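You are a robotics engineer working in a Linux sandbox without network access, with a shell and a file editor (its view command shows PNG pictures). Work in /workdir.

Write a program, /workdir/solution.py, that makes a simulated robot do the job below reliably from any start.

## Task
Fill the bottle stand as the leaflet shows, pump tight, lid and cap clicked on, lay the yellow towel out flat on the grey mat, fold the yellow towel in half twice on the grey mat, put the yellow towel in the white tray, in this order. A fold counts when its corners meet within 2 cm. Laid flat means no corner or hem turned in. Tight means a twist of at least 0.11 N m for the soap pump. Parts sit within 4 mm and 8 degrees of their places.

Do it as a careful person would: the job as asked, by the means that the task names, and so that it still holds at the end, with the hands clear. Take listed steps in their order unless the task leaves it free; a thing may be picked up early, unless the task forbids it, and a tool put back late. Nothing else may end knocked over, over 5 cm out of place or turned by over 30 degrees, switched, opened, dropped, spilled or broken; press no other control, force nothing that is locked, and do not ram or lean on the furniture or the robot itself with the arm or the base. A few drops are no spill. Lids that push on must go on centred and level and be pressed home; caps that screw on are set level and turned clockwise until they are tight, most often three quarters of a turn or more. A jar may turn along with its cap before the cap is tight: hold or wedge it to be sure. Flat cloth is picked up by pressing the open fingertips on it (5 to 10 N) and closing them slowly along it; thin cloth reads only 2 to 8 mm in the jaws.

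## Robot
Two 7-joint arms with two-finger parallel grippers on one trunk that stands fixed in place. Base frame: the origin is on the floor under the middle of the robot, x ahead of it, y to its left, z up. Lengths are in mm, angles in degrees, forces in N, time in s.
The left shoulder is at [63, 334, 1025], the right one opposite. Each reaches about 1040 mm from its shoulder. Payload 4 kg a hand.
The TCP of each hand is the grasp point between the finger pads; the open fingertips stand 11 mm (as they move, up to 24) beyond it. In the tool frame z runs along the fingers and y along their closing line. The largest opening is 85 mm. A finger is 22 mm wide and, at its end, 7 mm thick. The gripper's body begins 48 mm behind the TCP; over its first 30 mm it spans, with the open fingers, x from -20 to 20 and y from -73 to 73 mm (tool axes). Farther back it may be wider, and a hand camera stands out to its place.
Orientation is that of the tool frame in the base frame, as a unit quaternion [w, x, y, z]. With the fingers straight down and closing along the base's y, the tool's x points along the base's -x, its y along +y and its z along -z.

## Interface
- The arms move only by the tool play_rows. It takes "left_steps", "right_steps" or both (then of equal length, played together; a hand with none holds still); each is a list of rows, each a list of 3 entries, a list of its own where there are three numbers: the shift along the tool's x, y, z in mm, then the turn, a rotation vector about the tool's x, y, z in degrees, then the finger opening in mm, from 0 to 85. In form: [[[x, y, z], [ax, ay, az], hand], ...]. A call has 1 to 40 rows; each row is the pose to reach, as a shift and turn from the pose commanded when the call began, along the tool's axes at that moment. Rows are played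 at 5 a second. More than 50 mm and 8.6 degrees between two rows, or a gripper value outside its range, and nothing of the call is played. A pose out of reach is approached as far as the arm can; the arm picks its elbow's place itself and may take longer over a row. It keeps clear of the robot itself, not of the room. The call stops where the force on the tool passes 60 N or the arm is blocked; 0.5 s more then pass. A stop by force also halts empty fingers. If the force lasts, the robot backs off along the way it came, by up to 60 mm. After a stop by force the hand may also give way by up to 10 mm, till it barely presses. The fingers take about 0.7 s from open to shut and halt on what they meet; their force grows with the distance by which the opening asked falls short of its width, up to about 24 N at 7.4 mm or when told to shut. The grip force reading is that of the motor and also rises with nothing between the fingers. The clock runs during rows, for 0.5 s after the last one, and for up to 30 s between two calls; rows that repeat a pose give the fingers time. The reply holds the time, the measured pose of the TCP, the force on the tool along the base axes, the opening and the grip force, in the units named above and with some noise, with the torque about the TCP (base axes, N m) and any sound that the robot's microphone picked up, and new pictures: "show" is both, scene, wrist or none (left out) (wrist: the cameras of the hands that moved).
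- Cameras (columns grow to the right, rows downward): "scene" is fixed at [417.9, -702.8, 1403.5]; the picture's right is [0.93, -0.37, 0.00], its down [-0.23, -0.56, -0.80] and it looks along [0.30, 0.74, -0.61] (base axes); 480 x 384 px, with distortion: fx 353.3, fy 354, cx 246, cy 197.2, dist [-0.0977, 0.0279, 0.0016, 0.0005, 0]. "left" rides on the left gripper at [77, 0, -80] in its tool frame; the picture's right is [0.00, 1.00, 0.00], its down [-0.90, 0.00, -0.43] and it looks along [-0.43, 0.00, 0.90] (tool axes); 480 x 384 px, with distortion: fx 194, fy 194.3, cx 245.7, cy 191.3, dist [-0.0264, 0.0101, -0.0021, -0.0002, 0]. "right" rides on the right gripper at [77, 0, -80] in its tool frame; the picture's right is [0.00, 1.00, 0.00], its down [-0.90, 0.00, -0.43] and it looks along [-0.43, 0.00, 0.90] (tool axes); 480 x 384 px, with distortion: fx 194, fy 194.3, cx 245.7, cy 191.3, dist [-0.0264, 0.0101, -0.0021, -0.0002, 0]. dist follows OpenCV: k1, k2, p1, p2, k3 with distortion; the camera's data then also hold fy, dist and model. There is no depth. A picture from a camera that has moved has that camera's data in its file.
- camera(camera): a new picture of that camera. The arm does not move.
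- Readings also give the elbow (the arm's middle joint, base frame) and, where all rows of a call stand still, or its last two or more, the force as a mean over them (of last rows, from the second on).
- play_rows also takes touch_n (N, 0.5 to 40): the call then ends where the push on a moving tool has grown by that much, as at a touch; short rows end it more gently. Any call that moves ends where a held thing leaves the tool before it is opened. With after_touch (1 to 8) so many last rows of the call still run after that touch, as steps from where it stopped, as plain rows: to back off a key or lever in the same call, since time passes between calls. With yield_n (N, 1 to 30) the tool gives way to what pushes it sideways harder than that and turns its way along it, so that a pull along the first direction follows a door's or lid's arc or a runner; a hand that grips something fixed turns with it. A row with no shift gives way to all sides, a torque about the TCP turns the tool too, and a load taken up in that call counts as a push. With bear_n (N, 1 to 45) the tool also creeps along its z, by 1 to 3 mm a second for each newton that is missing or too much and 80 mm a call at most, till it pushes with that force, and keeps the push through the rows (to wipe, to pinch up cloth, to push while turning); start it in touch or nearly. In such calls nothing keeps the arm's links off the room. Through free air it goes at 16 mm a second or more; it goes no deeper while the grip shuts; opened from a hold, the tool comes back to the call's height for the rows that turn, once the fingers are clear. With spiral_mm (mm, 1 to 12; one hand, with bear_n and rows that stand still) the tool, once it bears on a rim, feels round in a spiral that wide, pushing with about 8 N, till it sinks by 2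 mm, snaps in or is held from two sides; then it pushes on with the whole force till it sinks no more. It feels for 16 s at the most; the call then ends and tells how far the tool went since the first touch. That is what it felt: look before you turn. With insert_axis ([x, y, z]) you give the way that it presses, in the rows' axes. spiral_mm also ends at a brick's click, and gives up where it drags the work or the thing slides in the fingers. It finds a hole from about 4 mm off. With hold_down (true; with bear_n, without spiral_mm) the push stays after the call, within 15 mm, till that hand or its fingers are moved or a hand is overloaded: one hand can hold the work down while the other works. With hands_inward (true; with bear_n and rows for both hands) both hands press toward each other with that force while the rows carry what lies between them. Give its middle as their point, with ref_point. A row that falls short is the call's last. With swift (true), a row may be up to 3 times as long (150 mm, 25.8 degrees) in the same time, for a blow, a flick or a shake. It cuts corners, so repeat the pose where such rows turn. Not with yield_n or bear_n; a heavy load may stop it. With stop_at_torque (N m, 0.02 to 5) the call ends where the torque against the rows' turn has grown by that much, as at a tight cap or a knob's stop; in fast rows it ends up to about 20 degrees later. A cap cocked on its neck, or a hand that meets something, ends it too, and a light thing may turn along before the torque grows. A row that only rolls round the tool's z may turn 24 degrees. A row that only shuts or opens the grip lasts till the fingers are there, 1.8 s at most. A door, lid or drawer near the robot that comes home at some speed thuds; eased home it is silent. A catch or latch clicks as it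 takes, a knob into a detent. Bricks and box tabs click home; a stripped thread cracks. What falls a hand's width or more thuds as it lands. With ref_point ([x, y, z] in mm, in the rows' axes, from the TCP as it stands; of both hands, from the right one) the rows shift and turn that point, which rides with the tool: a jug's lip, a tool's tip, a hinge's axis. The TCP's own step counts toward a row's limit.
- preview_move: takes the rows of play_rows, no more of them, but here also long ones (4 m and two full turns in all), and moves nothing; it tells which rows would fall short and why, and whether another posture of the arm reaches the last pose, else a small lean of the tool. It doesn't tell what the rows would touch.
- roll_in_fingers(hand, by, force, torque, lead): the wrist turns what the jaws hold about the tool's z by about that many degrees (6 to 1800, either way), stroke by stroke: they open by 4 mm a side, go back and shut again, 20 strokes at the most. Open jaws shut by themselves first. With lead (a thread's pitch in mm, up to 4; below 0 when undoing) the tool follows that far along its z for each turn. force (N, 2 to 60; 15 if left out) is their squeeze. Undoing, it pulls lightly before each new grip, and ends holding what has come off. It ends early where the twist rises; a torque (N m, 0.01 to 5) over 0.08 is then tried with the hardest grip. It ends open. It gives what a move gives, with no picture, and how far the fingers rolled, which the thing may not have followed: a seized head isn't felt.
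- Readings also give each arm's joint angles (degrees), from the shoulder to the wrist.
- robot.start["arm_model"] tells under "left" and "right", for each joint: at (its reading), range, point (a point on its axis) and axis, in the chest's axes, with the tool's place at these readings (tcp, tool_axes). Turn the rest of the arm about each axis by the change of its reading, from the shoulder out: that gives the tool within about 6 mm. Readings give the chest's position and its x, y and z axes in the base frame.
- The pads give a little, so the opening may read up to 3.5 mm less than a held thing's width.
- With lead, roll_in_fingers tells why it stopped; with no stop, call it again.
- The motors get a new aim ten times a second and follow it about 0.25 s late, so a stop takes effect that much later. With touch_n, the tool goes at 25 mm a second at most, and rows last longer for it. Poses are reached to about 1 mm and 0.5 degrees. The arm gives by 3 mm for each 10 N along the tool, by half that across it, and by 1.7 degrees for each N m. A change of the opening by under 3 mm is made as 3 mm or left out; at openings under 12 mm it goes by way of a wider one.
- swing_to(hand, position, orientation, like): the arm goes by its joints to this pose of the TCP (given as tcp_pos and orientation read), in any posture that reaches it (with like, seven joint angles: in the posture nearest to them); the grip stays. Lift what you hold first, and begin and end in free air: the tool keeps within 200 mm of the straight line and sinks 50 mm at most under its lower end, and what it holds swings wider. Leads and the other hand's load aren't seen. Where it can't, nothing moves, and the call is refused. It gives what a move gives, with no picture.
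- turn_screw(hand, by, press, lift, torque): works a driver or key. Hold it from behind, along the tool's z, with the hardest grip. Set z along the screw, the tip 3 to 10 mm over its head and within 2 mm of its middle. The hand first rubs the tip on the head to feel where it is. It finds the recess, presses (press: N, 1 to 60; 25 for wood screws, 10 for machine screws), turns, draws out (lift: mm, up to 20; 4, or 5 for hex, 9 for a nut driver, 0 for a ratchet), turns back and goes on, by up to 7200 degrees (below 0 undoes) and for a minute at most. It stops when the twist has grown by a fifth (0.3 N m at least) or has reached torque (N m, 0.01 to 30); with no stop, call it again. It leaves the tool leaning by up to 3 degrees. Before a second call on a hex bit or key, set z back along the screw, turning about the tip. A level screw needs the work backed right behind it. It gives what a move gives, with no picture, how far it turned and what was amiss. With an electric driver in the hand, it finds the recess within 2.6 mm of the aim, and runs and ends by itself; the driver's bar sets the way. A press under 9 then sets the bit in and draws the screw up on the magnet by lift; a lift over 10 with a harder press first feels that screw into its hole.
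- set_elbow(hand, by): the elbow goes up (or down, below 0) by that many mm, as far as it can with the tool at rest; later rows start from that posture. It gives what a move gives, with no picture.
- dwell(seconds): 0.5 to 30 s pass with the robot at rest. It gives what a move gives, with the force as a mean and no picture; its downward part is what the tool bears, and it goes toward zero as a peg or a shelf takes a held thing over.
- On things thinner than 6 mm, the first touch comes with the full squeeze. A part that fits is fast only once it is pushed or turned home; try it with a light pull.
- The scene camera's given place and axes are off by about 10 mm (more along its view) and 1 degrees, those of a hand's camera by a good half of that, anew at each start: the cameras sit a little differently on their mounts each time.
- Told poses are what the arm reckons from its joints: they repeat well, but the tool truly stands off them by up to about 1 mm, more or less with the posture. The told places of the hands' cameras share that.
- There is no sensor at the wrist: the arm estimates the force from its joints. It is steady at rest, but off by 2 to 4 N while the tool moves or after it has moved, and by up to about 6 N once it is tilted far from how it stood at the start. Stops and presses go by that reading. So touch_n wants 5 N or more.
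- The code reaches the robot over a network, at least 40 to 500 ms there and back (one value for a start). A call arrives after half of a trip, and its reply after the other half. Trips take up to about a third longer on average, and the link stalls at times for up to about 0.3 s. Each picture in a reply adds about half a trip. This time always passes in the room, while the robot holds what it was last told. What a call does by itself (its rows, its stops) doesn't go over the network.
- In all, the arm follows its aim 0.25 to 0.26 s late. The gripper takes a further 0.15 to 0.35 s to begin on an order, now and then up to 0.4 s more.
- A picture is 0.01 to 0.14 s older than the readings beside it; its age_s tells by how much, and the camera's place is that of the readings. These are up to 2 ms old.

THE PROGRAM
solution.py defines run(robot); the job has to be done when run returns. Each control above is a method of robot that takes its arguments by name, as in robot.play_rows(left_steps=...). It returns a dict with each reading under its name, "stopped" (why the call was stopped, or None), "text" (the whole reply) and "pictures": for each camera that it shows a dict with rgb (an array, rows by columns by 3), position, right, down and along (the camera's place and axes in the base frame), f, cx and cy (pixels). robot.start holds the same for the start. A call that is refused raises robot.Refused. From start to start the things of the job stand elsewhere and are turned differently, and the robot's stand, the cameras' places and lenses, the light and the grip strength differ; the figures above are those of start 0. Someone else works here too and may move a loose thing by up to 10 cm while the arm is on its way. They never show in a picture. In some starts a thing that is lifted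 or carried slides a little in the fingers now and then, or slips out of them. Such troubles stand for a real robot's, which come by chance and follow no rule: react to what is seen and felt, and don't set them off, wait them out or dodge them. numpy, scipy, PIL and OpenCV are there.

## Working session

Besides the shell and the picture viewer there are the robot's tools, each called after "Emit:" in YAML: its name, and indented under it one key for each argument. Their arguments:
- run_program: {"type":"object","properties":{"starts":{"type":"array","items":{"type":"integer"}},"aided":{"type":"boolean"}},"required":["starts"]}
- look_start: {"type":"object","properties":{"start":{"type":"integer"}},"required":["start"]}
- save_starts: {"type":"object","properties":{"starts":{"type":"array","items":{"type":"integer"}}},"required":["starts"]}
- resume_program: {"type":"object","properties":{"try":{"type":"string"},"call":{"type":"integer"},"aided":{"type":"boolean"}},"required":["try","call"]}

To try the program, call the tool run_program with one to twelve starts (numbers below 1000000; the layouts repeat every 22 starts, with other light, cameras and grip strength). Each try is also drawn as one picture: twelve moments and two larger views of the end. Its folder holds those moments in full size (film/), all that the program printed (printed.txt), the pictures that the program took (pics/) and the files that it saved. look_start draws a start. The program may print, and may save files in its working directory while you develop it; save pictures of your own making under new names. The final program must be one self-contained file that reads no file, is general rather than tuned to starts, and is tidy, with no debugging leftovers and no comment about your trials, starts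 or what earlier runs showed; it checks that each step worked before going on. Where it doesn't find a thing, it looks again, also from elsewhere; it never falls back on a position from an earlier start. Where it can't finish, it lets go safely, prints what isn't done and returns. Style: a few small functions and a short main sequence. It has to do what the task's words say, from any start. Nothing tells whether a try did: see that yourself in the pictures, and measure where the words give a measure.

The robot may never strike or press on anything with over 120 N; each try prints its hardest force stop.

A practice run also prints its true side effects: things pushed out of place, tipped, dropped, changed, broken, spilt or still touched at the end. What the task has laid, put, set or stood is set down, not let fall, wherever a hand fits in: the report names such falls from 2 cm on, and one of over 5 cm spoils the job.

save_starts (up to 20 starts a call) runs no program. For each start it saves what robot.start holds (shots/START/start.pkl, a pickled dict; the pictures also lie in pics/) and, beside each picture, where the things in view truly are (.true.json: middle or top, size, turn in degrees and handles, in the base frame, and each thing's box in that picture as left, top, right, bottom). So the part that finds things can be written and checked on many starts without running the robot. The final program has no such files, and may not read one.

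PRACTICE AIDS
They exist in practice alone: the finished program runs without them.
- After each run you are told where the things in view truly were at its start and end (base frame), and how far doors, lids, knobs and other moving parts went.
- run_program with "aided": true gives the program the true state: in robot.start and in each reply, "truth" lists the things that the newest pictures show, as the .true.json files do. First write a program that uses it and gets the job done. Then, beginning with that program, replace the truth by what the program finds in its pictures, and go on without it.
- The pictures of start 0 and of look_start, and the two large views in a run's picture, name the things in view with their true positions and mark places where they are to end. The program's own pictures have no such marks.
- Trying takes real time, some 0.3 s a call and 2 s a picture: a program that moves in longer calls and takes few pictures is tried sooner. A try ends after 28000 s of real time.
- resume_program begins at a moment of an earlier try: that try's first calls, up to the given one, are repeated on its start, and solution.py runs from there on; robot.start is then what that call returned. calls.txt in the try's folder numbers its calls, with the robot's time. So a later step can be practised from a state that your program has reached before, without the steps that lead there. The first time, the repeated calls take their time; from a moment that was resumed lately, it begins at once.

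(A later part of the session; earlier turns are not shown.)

```bash
cd /workdir; ls; wc -l dev/*.py
```

```text
__pycache__
dev
dev_021
pics
runs
shots
solution.py
start0
sur
tools
viz
    31 dev/base0.py
    47 dev/devlog.py
    30 dev/lib.py
   164 dev/m_geometry.py
   222 dev/m_motion.py
   490 dev/m_stand.py
   115 dev/m_things.py
   472 dev/m_towel.py
   189 dev/m_view.py
   273 dev/old2_motion.py
   190 dev/old2_view.py
   177 dev/old_motion.py
   363 dev/old_towel.py
    23 dev/x1.py
     9 dev/x10.py
    15 dev/x11.py
    17 dev/x12.py
    16 dev/x13.py
    34 dev/x2.py
    62 dev/x3.py
    63 dev/x4.py
    78 dev/x5.py
    80 dev/x6.py
    34 dev/x7.py
    30 dev/x8.py
    40 dev/x9.py
    77 dev/xc.py
    83 dev/xt.py
  3424 total
```

```bash
cd /workdir; cat dev/m_towel.py
```

```text
# ---------------------------------------------------------------- the towel

HEM_EDGE, PLAIN_EDGE, SIDE = 292.0, 312.0, 302.0
PIXEL, MAP_REACH = 2.0, 640
YELLOW = colour((255, 300), (0.7, 9), (30, 999))
Corner = namedtuple("Corner", "p inward hem score")
Edge = namedtuple("Edge", "ends inward score")
Pinch = namedtuple("Pinch", "point axes opening sweep")
K = dict(drag_inset=36, twist=0, stretch=1, lag=1, d1=34, k1=2, skew1=3, side1=16, apex1=90, end1=16, open1=44, mode1='up', shear=6,
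         d2=34, lean2=9, force=8, k2=-9, along2=50, apex2=100, end2=24, open2=34, mode2='retreat', always=0, keep=1,
         px=20, py=20, phi=45, open3=85, force3=12, drag3=25, mode3='spread', least3=5)


def reddish(rgb):
    return rgb[..., 0] > 135


def crossing(p, way, other, other_way):
    """Where two lines meet."""
    return p + way * np.linalg.lstsq(np.c_[way, -other_way], other - p, rcond=None)[0][0]


class Cloth:
    """The towel's outline as the views show it on a map, and the corners and edges on it."""

    def __init__(self, views, plane, tray):
        self.plane, grid = plane, plane.grid(MAP_REACH, PIXEL)
        yellow, bright = (np.fmin.reduce([view.votes(grid, test) for view in views]) for test in (YELLOW, reddish))
        self.yellow, unseen = ndimage.binary_opening(yellow > 0), np.isnan(yellow)
        hems = (bright > 0) & (ndimage.distance_transform_edt(~self.yellow) < 8.5) & (abs(tray.local(grid)[..., :2]).max(-1) > 128)
        cloth = cv2.morphologyEx((self.yellow | hems).astype(np.uint8), cv2.MORPH_CLOSE, cv2.getStructuringElement(cv2.MORPH_ELLIPSE, (11, 11)))
        ring = max(cv2.findContours(cloth, cv2.RETR_EXTERNAL, cv2.CHAIN_APPROX_NONE)[0], key=cv2.contourArea, default=None)
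        self.area = 0.0 if ring is None else cv2.contourArea(ring) * PIXEL ** 2
        self.whole, self.corners = False, []
        if self.area > 3000:
            columns, rows = ring[:, 0].T
            self.whole = ndimage.binary_dilation(unseen, iterations=2)[rows, columns].mean() < 0.02
            points = grid[np.r_[rows, rows[0]], np.r_[columns, columns[0]]]
            run = np.r_[0, np.cumsum(norm(np.diff(points, axis=0)))]
            self.ring = np.stack([np.interp(np.arange(0, run[-1], PIXEL), run, c) for c in points.T], -1)
            self.middle = grid[cv2.drawContours(np.zeros_like(cloth), [ring], 0, 1, -1) > 0].mean(0)
            self.corners = sorted(self.find_corners(), key=lambda corner: -corner.score)

    def cells(self, points):
        return tuple(np.clip((self.plane.local(points)[..., :2] + MAP_REACH) / PIXEL, 0, len(self.yellow) - 1).round().astype(int).T)

    def find_corners(self):
        """Bends of the outline; the towel's own corners are square and sharp, with the white hem along one arm."""
        ring = self.ring
        back, ahead = (unit(np.roll(ring, shift, 0) - ring) for shift in (15, -15))
        bend = np.where(np.cross(ahead, back)[:, 2] > 0, (back * ahead).sum(1), -1)
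        for k in np.nonzero((bend > -0.7) & (bend == ndimage.maximum_filter1d(bend, 25, mode="wrap")))[0]:
            arms = [ring[(k + side * np.arange(4, 26)) % len(ring)] for side in (1, -1)]
            ways = [unit(arm[11:].mean(0) - arm[:11].mean(0)) for arm in arms]
            p = crossing(arms[0].mean(0), ways[0], arms[1].mean(0), ways[1])
            white = [1 - min(self.yellow[self.cells(arm[6:] + depth * side * cross(UP, way))].mean() for depth in (5, 9, 12))
                     for arm, way, side in zip(arms, ways, (1, -1))]
            score = 1 - abs(angle_between(*ways) - 90) / 45 - norm(p - ring[k]) / 30 - 0.5 * (1 - abs(white[0] - white[1]))
            yield Corner(p if norm(p - ring[k]) < 12 else ring[k], unit(back[k] + ahead[k]), ways[np.argmax(white)], score)

    def edges(self):
        """Straight stretches of the outline; the towel's own edges run along its stripes or square to them."""
        ring, smooth = self.ring, ndimage.gaussian_filter(self.yellow.astype(np.float32), 1.5)
        slope = (ndimage.sobel(smooth, 0) + 1j * ndimage.sobel(smooth, 1)) * np.exp(1j * np.radians(heading(self.plane.R[:, 0])))
        bends = [norm(ring[:, :2] - p).argmin() for p in cv2.approxPolyDP(ring[:, None, :2].astype(np.float32), 5, True)[:, 0]]
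        edges = []
        for first, last in product(bends, repeat=2):
            piece = np.roll(ring, -first, 0)[:(last - first) % len(ring) + 1]
            inward = cross(UP, level(piece[-1] - piece[0]))
            if 150 < norm(piece[-1] - piece[0]) < 340 and abs((piece - piece[0]) @ inward).max() < 17:
                stripes = slope[self.cells(piece[8:-8] + np.arange(9, 26, 2)[:, None, None] * inward)] * np.exp(-1j * np.radians(heading(inward)))
                square = (abs(stripes) ** 2 * np.cos(4 * np.angle(stripes))).sum() / ((abs(stripes) ** 2).sum() + 10)
                corners = [next((corner for corner in self.corners if norm(corner.p - p) < 18), Corner(p, 0, 0, 0)) for p in piece[[0, -1]]]
                ends = np.array([corner.p for corner in corners])
                edges.append(Edge(ends, inward, min(1, norm(ends[1] - ends[0]) / SIDE) + 0.6 * (square - 1) + 0.3 * sum(max(0, c.score) for c in corners)))
        return [edge for edge in edges if edge.score > 0.35 and not any(other.score > edge.score and other.inward @ edge.inward > 0.9 for other in edges)]

    def length(self, first, second):
        """The length that the towel's edge has between two of its corners."""
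        way = unit(second.p - first.p)
        return HEM_EDGE if abs(first.hem @ way) + abs(second.hem @ way) > 1 else PLAIN_EDGE

    def bounds(self, quad):
        """The four corners of the outline, whose sides should run about as those of the given ones do."""
        quad, lines = quad + self.middle - quad.mean(0), []
        for k in range(4):
            side = frame((quad[k - 1] + quad[k]) / 2, heading(quad[k] - quad[k - 1]))
            along, across, _ = side.local(self.ring).T
            near = (abs(along) < 0.4 * norm(quad[k] - quad[k - 1])) & (abs(across) < 50)
            slope, offset = np.polyfit(along[near], across[near], 1) if near.sum() > 10 else (0, 0)
            lines.append((side.at(0, offset), side.R @ (1, slope, 0)))
        return np.array([crossing(*lines[k], *lines[(k + 1) % 4]) for k in range(4)])

    def flat(self):
        """The four corners in turn if the towel lies out to its full size, else None."""
        corners = sorted(self.corners[:4], key=lambda corner: heading(corner.p - self.middle))
        if len(corners) < 4 or min(corner.score for corner in corners) < 0.2:
            return None
        short = [self.length(corners[k - 1], corners[k]) - norm(corners[k].p - corners[k - 1].p) for k in range(4)]
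        skew = norm(corners[0].p - corners[2].p) - norm(corners[1].p - corners[3].p)
        log('FLAT', np.array(short), skew, self.area / HEM_EDGE / PLAIN_EDGE)
        if max(short) < 16 and abs(skew) < 45 and self.area > 0.95 * HEM_EDGE * PLAIN_EDGE:
            return np.array([corner.p for corner in corners])
        return None


def tips_at(point, R, opening=0):
    """The place of the TCP that has the fingertips astride a point, their lowest edge at its height."""
    return point - tip_length(opening) * R[:, 2] + 9 * np.clip(8 * R[2, 0], -1, 1) * R[:, 0] + abs(R[2, 1]) * opening / 2 * UP


def pinch_at(hand, point, azimuth, opening=44, sweep=0 * UP, slant=0):
    """A pinch with the camera toward the azimuth that leans that way as little as the arm's reach allows."""
    for tilt in sorted(range(-40, 57, 4), key=abs):
        R = lean(heading(sweep), slant) @ aim(azimuth, tilt)
        if min(hand.ease(tips_at(point + rise * UP, R), R, 38) for rise in (0, 30)) > 0.2:
            break
    return Pinch(point, R, opening, sweep)


def pinch_across(hand, point, inward, side, opening=44, slant=0):
    """A pinch in which one finger pins the cloth at the point while the other, lower by the slant, sweeps its edge up against it."""
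    return pinch_at(hand, point - opening / 2 * inward, heading(inward) + side, opening, opening / 2 * inward, slant)


def held_way(hand, steps, tilt=0):
    """Poses of the tool that take pinched cloth through points, each with the camera's azimuth there."""
    way = []
    for point, azimuth in steps:
        R = hand.within_reach(point + 30 * UP, aim(azimuth, tilt))
        way.append((tips_at(point, R), R))
    return way


def arc(start, end, apex):
    """Points on the way of an edge that is folded over."""
    return [start + (end - start) * share + rise * apex * UP
            for share, rise in ((0.1, 0.5), (0.35, 1), (0.6, 1), (0.88, 0.5), (1, 0))]


def halved(quad):
    """The corners that bound a cloth once its first two are laid on the other two; those come first."""
    a, b, c, d = quad
    return np.array([d, c, (b + c) / 2, (a + d) / 2])


def descent(end, way, length, drag):
    """Points on the way of hanging cloth that is laid down backward and drawn taut."""
    return [end + (length * ahead + drag * rest) * way + (length * rise + 7) * UP
            for ahead, rest, rise in ((1, 1, 1.07), (0.7, 0.8, 0.87), (0.4, 0.55, 0.66), (0.16, 0.35, 0.38), (0.03, 0.25, 0.14), (0, 0, 0.03), (0, 0, 0))]


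class Laundry:
    """The towel and its tray. A plan is {hand: (pinch, way)}."""

    def __init__(self, rig, mat, things):
        self.rig, self.mat, self.top = rig, mat, mat.p[2]
        self.side = np.sign(mat.local(things[0].p)[1])
        self.spot = frame(mat.at(-22, -6 * self.side), heading(mat.R[:, 0]))
        self.where = mat.at(150, -260 * self.side)
        self.tray = Thing("white tray", [(block((-115, 115), (-115, 115), (21, 25)), WHITE)], sides=4)
        self.walls = Body([Solid(block((111, 115), (-115, 115), (0, 25)) @ turn(a * UP)) for a in range(0, 360, 90)])
        self.obstacles = [*things, self.walls, leaflet(mat.at(200, 205 * self.side), mat.R)]
        self.find_tray()

    def stow(self, *hands):
        for hand in hands:
            if norm(hand.p - hand.rest[0]) > 20:
                self.rig.fly(hand, *hand.rest, 85, self.top + 190)

    def views(self, target, above=330):
        hand = self.rig.nearest(target)
        self.stow(self.rig.other(hand))
        return [look(hand, target, hand.bearing(target) + side, 70, above, self.top + HEADROOM) for side in (-30, 30)]

    def see(self, height=3, above=330):
        """The towel, from where it was last, else from other places."""
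        places = [self.mat.at(0, 0), self.mat.at(100, -330 * self.side), self.mat.at(-100, -350 * self.side), self.mat.at(200, 0)]
        for place in places + places:
            self.cloth = Cloth(self.views(self.where, above), frame(self.mat.p + height * UP, heading(self.mat.R[:, 0])), self.tray)
            self.where, above = at_height(self.cloth.middle, self.top) if self.cloth.area > 3000 else place, 360
            if self.cloth.whole:
                self.note(self.cloth)
                return self.cloth
        raise Trouble("the towel is not to be seen")

    def close_corner(self, hand, corner, height=3):
        """A corner of the outline as a close view shows it."""
        view = look(hand, corner, hand.bearing(corner), 15, 210, self.top + 105)
        corners = Cloth([view], frame(self.mat.p + height * UP, heading(self.mat.R[:, 0])), self.tray).corners
        nearest = min((found.p for found in corners), key=lambda p: norm(p - corner), default=0 * UP)
        self.mark(corner, nearest)
        if norm(nearest - corner) > 22:
            raise Trouble("the towel has moved")
        return nearest

    # Handling

    def rate(self, plan):
        """How well the arms can follow a plan: 1 is with ease, under 0 not at all."""
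        poses = {hand: [(tips_at(at_height(pinch.point, self.top + 3), pinch.axes, pinch.opening), pinch.axes), *way] for hand, (pinch, way) in plan.items()}
        scores = [4 * hand.ease(p, R, 25) for hand in plan for p, R in poses[hand]]
        if min(scores) > 0:
            for hand, (pinch, _) in plan.items():
                points = np.concatenate([hand_points(p, R, pinch.opening) for p, R in poses[hand]])
                scores += [(body.gap(points) - 4) / 20 for body in self.obstacles]
            for pair in zip(*poses.values()) if len(plan) > 1 else []:
                scores.append((cdist(*(hand.spine(*pose) for hand, pose in zip(plan, pair))).min() - 115) / 60)
                scores.append((cdist(*(hand_points(*pose, 44) for pose in pair)).min() - 30) / 60)
        tilt = max(angle_between(R[:, 2], -UP) for hand in plan for _, R in (poses[hand][0], poses[hand][-1]))
        return min(scores) if min(scores) <= 0 else min(0.4, *scores) * (1 - tilt / 100)

    def pinch(self, plan, force=8, height=3):
        """Presses the open fingers on the cloth, shuts them and lifts a little; tells what each hand holds."""
        rig = self.rig
        self.stow(*(hand for hand in rig.hands if hand not in plan or len(plan) > 1 and norm(hand.p - plan[rig.other(hand)][0].point) < 350))
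        for hand, ((point, R, opening, _), _) in plan.items():
            rig.fly(hand, tips_at(point + 45 * UP, R, opening), R, opening, self.top + 170)
        rig.follow({hand: [(tips_at(point + height * UP, R, opening), R, None)] for hand, ((point, R, opening, _), _) in plan.items()}, step=15)
        for hand, ((_, _, opening, sweep), _) in plan.items():
            shut = [0] * int(3 + height / 5) + ([0.22, 0.44, 0.66, 1, 1, 1, 1] if sweep.any() or opening > 50 else [1, 1])
            rig.play({hand: [(hand.p + swept * sweep, hand.R, opening * (1 - share)) for share, swept in zip(shut, [0] * K['lag'] + shut)]},
                     bear_n=force, insert_axis=(-UP @ hand.R).tolist())
        rig.play({hand: [(hand.p + lift * UP, hand.R, 0) for lift in (8, 16, 16)] for hand in plan})
        log('PINCH', {hand.name: float(hand.read("width")) for hand in plan}); self.phase('pinched')
        return np.array([hand.read("width") for hand in plan])

    def carry(self, ways):
        self.rig.follow({hand: [(p, R, 0) for p, R in way] for hand, way in ways.items()}, step=28)
        log('HELD', {hand.name: (float(hand.read("width")), hand.read("ft_force").tolist()) for hand in ways})
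        if min(hand.read("width") for hand in ways) < 1.5:
            raise Trouble("the towel has slipped out of the fingers")

    def release(self, hands, opening, away=0 * UP, mode='retreat'):
        """Opens the fingers, low over the table, and draws them off the cloth."""
        drop = min(hand.p[2] for hand in hands) - self.top - 70
        if drop > 0:
            self.rig.play(self.rig.tracks({hand: [(hand.p - drop * UP, None, None)] for hand in hands}, 28.0, 7.0))
        self.phase('carried')
        if mode == 'spread':
            for hand in hands:
                self.rig.play({hand: [(hand.p, hand.R, share * opening) for share in (0, 0, 0, 0, 0.2, 0.4, 0.6, 0.8, 1, 1)]},
                              bear_n=K.get('spread3', 6), insert_axis=(-UP @ hand.R).tolist())
< truncated lines 246-247 >
... for hand in hands})
        self.phase('opened')
        away = away * (mode == 'retreat')
        self.rig.follow({hand: [(p, hand.within_reach(p, hand.R), None) for p in (
            hand.p + 15 * away + 2 * UP, hand.p + 35 * away + 7 * UP, hand.p + 45 * away + 35 * UP, hand.p + 45 * away + 80 * UP)]
            for hand in hands})

    # Laying out

    def lay_plan(self, edge, way, hands):
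        """Lifts the towel by both ends of an edge and lays it down so that it reaches out that way from the hands."""
        start, twist = frame(edge.ends.mean(0), heading(edge.inward)), wrap(heading(way) - heading(edge.inward))
        down = descent(self.spot.p - SIDE / 2 * way, way, SIDE - 30, 30)
        steps = [(start.p + (down[0] - start.p) * (0.25, 0.25, 0.4), 0.2), (start.p + (down[0] - start.p) * (0.6, 0.6, 0.8), 0.6),
                 *((p, 1) for p in down)]

        @lru_cache(None)
        def part(number, side):
            hand, aside, across = hands[number], start.local(edge.ends[number])[1], abs(side) == 90
            held, azimuth = np.array([K['d1'] if across else 26, aside - np.sign(aside) * (16 if across else 26), 0]), heading(edge.inward) + side
            pinch = pinch_across(hand, start.place(held), edge.inward, side) if across else pinch_at(hand, start.place(held), azimuth)
            plan = {hand: (pinch, held_way(hand, [(p + turn(share * twist * UP) @ start.R @ held, azimuth + share * twist) for p, share in steps]))}
            return plan if self.rate(plan) > 0 else None

        for sides in sorted(product((90, -90, 45, -45, 135, -135, 0, 180), repeat=2), key=lambda sides: abs(np.abs(sides) - 90).sum() + 0.1 * (sides[1] - sides[0])):
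            if part(0, sides[0]) and part(1, sides[1]) and self.rate({**part(0, sides[0]), **part(1, sides[1])}) > 0:
                return {**part(0, sides[0]), **part(1, sides[1])}
        return None

    def drag_plan(self, corner, hand, aside, deeper):
        """Draws the towel by a corner across the mat, lifting it clear first where it lies in the way."""
        end, way = self.spot.at(-122, 122 * self.side), self.spot.R @ unit([1, -self.side, 0])
        point, twist = corner.p + (K['drag_inset'] + deeper) * corner.inward, wrap(heading(way) - heading(corner.inward))
        azimuth = hand.bearing(point) + aside
        if (point - end) @ way > 250 and abs(twist) < 80:
            twist = twist if K['twist'] else 11
            steps = [(point + 30 * UP, 0), (point + (end - point) * 0.4 + 105 * UP, 0.6), (end + 8 * way + 45 * UP, 1), (end - 8 * way + 25 * UP, 1), (end + 9 * UP, 1)]
        else:
            down, twist = descent(end, way, 390, 0), K.get('flip', 0)
            steps = [*((point + (down[0] - point) * (share, share, share ** 0.6), share / 2) for share in (0.15, 0.4, 0.7, 1)), *((p, 1) for p in down)]
        return {hand: (pinch_at(hand, point, azimuth, 48), held_way(hand, [(p, azimuth + share * twist) for p, share in steps]))}

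    def choices(self, cloth):
        """Ways to open the towel out: their worth, the places that they take hold of, and how to plan them."""
        on_mat = abs(self.mat.local(cloth.middle)[:2]).max() < 230
        for edge, azimuth in product(cloth.edges() if on_mat else [], range(0, 360, 90)):
            way = self.spot.R @ toward(azimuth)
            twist, first = angle_between(way, edge.inward), cross(UP, unit(way + edge.inward))
            hands = sorted(self.rig.hands, key=lambda hand: -hand.shoulder @ first)
            if twist < 140:
                yield 1 + edge.score - twist / 600 + 0.1 * way @ self.spot.R[:, 0], edge.ends, partial(self.lay_plan, edge, way, hands)
        for corner, hand, aside, deeper in product(cloth.corners, self.rig.hands, (0, 45, -45, 90, -90), (0, 12, 24, 36)):
            toward_mat = 0 if on_mat else 0.4 * corner.inward @ self.spot.R @ unit([1, -self.side, 0])
            yield (corner.score + toward_mat - abs(aside) / 600 - deeper / 150 - norm(corner.p - hand.shoulder) / 4000,
                   [corner.p], partial(self.drag_plan, corner, hand, aside, deeper))

    def lay(self, plan):
        """Lifts the pinched edge, draws it taut, lets it stop swinging and lays the towel down."""
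        self.carry({hand: way[:3] for hand, (_, way) in plan.items()})
        first, second = plan
        apart, slack = level(first.p - second.p), np.clip(PLAIN_EDGE - 30 - norm(first.p - second.p), 0, 50) * K['stretch']
        stop = self.rig.play(self.rig.tracks({first: [(first.p + slack / 2 * apart, None, 0)] + [(None, None, 0)] * 4,
                                              second: [(second.p - slack / 2 * apart, None, 0)] + [(None, None, 0)] * 4}, 3.0, 7.0), touch_n=5)
        log('STRETCH', slack, bool(stop), [(hand.p - way[2][0]).round().tolist() for hand, (_, way) in plan.items()], [hand.read("ft_force").tolist() for hand in plan])
        self.carry({hand: [(p + ((hand.p - way[2][0]) @ apart) * apart, R) for p, R in way[3:]] for hand, (_, way) in plan.items()})

    def flatten(self):
        """Lays the towel out on the mat till all of it is seen to lie flat there; gives its corners."""
        spurned, laid = [], False
        for _ in range(24):
            cloth = self.see()
            quad = cloth.flat()
            if quad is not None and abs(self.mat.local(quad)[:, :2]).max() < 192 and (laid or not K['always']):
                return quad
            for worth, places, make in sorted(self.choices(cloth), key=lambda choice: 0.5 * sum(
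                    norm(p - q) < 25 for p, q in product(choice[1], spurned)) - choice[0]):
                plan = make()
                if plan and self.rate(plan) > 0:
                    break
            else:
                raise Trouble("no corner of the towel is within reach")
            log('PLAN', 'lay' if len(plan) > 1 else 'drag', worth, self.rate(plan), [p[:2].round().tolist() for p in places],
                [(h.name, round(heading(pinch.axes[:, 0])), bool(pinch.sweep.any()), way[-1][0].round().tolist()) for h, (pinch, way) in plan.items()])
            try:
                widths = self.pinch(plan)
                bad = [pinch.point for (pinch, _), width in zip(plan.values(), widths) if width < 2 or width > 7.4 and len(spurned) < 2]
                spurned = spurned + [min(places, key=lambda p: norm(p - point)) for point in bad] if bad else []
                if not bad:
                    self.where, laid = self.spot.p, len(plan) > 1
                    self.lay(plan) if laid else self.carry({hand: way for hand, (_, way) in plan.items()})
            except Trouble as trouble:
                log('TROUBLE', trouble)
            self.release(plan, 44)
        raise Trouble("the towel does not lie flat")

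    # Folding

    def fold_plans(self, hand, start, end, depth, spring, apex, tilt=0):
        """Ways for a hand to pinch across the edge at the start and to lay that edge down at the end."""
        way = level(end - start)
        for side in 90, -90:
            pinch = pinch_across(hand, start + depth * way, way, side, 44, tilt)
            yield pinch, held_way(hand, [(p, heading(way) + side) for p in arc(start + depth * way, end - spring * way, apex)],
                                  K['keep'] * np.degrees(np.arcsin(pinch.axes[2, 0])))

    def first_fold(self, quad, shear=0 * UP):
        """The best plan that lays the first two corners on the other two, and its worth."""
        a, b, c, d = quad
        inset, way = K['side1'] * level(b - a), level(c + d - a - b)
        plans = [dict(zip(self.rig.hands, pair)) for pair in product(*(
            list(self.fold_plans(hand, start + side * inset, end + side * inset + shear + K['end1'] * UP, K['d1'],
                                 K['d1'] - K['k1'] + K['skew1'] * side * np.sign(shear @ inset), K['apex1']))
            for hand, start, end, side in zip(self.rig.hands, (a, b), (d, c), (1, -1))))]
        return max(((self.rate(plan) * (1.2 + 0.2 * way @ self.spot.R[:, 0]), plan) for plan in plans), key=itemgetter(0))

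    def second_fold(self, half):
        """The best plan that lays the first corner of the halved towel on the second, and its worth, the way to the tray counted."""
        a, b, c, d = half
        inset, onward = K['along2'] * level(c + d - a - b), self.best_lift(halved(half[[0, 3, 2, 1]]), self.tray)[0]
        plans = [{hand: part} for hand in self.rig.hands
                 for part in self.fold_plans(hand, a + inset, b + inset + K['end2'] * UP, K['d2'], K['d2'] - K['k2'], K['apex2'], K['lean2'])]
        return max(((self.rate(plan) + min(onward, 0.2) + 0.05 * level(b - a) @ level(self.mat.p - self.tray.p), plan)
                    for plan in plans), key=itemgetter(0))

    def fold(self, plan, least, opening, mode, height=3):
        pinch = next(iter(plan.values()))[0]
        log('PLAN fold', self.rate(plan), heading(pinch.sweep), [(h.name, round(heading(p.axes[:, 0])), round(angle_between(p.axes[:, 2], -UP)), round(angle_between(w[-1][1][:, 2], -UP))) for h, (p, w) in plan.items()])
        if self.rate(plan) < -0.1:
            raise Trouble("the towel does not lie within reach")
        try:
            if self.pinch(plan, K['force'], height).min() < least:
                raise Trouble("the fingers missed a layer of the towel")
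            self.carry({hand: way for hand, (_, way) in plan.items()})
        finally:
            self.release(plan, opening, level(pinch.sweep), mode)

    def fold_once(self, quad):
        """Folds the flat towel with both hands; gives the corners that should now bound it, the next to be moved first."""
        quad = max((np.roll(quad[::step], k, 0) for k, step in product(range(4), (1, -1))), key=lambda turned: self.first_fold(turned)[0])
        for k in 3, 2, 0, 1:
            quad[k] = self.close_corner(self.rig.hands[k in (1, 2)], quad[k])
        half = max((halved(quad), halved(quad)[[1, 0, 3, 2]]), key=lambda turned: self.second_fold(turned)[0])
        self.fold(self.first_fold(quad, K['shear'] * level(half[1] - half[0]))[1], 2, K['open1'], K['mode1'])
        self.where = half.mean(0)
        return half

    def fold_twice(self, half):
        """Folds the halved towel with one hand; gives the corners that should now bound it, the towel's own first."""
        hand, = self.second_fold(half)[1]
        self.stow(self.rig.other(hand))
        half = np.array([self.close_corner(hand, p, 8) for p in half[1::-1]][::-1] + [*half[2:]])
        self.fold(self.second_fold(half)[1], 6, K['open2'], K['mode2'], 6)
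        quarter = halved(half[[0, 3, 2, 1]])
        self.where = quarter.mean(0)
        return quarter

    def unfold(self, quad):
        """Takes the top layer at the side between the first two corners and lays it back over the opposite side."""
        edge, crease = quad[:2].mean(0), quad[2:].mean(0)
        way = level(crease - edge)
        for depth, force in ((30, 5), (42, 5), (55, 4), (36, 7)):
            start = edge + depth * way
            plan = max(({hand: (pinch_at(hand, start, heading(way) + side), held_way(hand, [(p, heading(way) + side) for p in arc(
                start, 2 * crease - start + 35 * way + 14 * UP, 110)]))} for hand, side in product(self.rig.hands, (0, 180, 90, -90))), key=self.rate)
            good = 2 < self.pinch(plan, force, 8).min() < K.get('most', 6)
            with suppress(Trouble):
                if good:
                    self.carry({hand: way for hand, (_, way) in plan.items()})
            self.release(plan, 44, way * good)
            if good:
                self.where = crease
                return np.array([2 * quad[3] - quad[0], quad[0], quad[1], 2 * quad[2] - quad[1]])
        raise Trouble("the top layer is not to be had")

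    def lifts(self, quarter, tray):
        """Plans that take the folded towel near its own corners and lay it in the tray."""
        to_spine, to_crease = level(quarter[3] - quarter[0]), level(quarter[1] - quarter[0])
        point = quarter[0] + K['px'] * to_spine + K['py'] * to_crease
        closing, inward, length = np.array([to_spine, to_crease]).T @ toward(K['phi'])[:2], level(quarter[2] - point), norm(quarter[2] - point)
        pinches = [(hand, pinch_at(hand, point, heading(closing) + side, K['open3'])) for hand, side in product(self.rig.hands, (90, -90))]
        for (hand, pinch), azimuth in product(pinches, range(0, 360, 90)):
            twist = wrap(heading(tray.R[:, 0]) + azimuth - heading(to_spine))
            end = at_height(tray.p, self.top + 10) + turn(twist * UP) @ (point - quarter.mean(0))
            down = descent(end, turn(twist * UP) @ inward, length, K['drag3'])
            lifted, top = point + 0.6 * length * inward + (length + 50) * UP, at_height(down[0], self.top + length + 50)
            steps = [(point + 15 * inward + 60 * UP, 0), (lifted, 0), *((lifted + (top - lifted) * s, s) for s in (0.25, 0.5, 0.75, 1, 1, 1)), *((p, 1) for p in down)]
            yield abs(twist), {hand: (pinch, held_way(hand, [(p, heading(pinch.axes[:, 0]) + share * twist) for p, share in steps]))}

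    def best_lift(self, quarter, tray):
        return max(((self.rate(plan) - twist / 500, plan) for twist, plan in self.lifts(quarter, tray)), key=itemgetter(0))

    def find_tray(self):
        for target in (self.mat.at(-80, -350 * self.side), self.mat.at(80, -420 * self.side), self.mat.at(-80, -520 * self.side)):
            views = self.views(target)
            if find(self.tray, views, frame(target, 0).grid(400, 6.0), [(R, self.top - MAT_THICKNESS) for R, _ in self.tray.rests(0)], [],
                    [10, 10, 0.01, 0.01, 0.01, 5], (10, 4, 2)) > 0.3:
                self.walls.p, self.walls.R = self.tray.p, self.tray.R
                return self.tray
        raise Trouble("the white tray is not to be seen")

    def put_away(self, quarter, tray):
        """Lays the folded towel in the tray; gives the corners that should now bound it."""
        hand, = self.best_lift(quarter, tray)[1]
        self.stow(self.rig.other(hand))
        quarter = np.array([self.close_corner(hand, quarter[0], 14), *quarter[1:]])
        worth, plan = self.best_lift(quarter, tray)
        (hand, (pinch, way)), = plan.items()
        twist = heading(way[-1][1][:, 0]) - heading(pinch.axes[:, 0])
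        log('PLAN tray', worth, self.rate(plan), hand.name, round(heading(pinch.axes[:, 0])), round(angle_between(pinch.axes[:, 2], -UP)), round(wrap(twist)), way[-1][0].round().tolist())
        try:
            if self.pinch(plan, K['force3'], 20).min() < K['least3']:
                raise Trouble("the fingers missed a layer of the towel")
            self.carry({hand: way})
        finally:
            self.release(plan, pinch.opening, 0 * UP, K['mode3'])
        self.where = at_height(tray.p, self.top)
        return self.where + (quarter - quarter.mean(0)) @ turn(twist * UP).T

    def note(self, cloth):
        pass

    def phase(self, tag):
        pass

    def mark(self, far, near):
        pass
```

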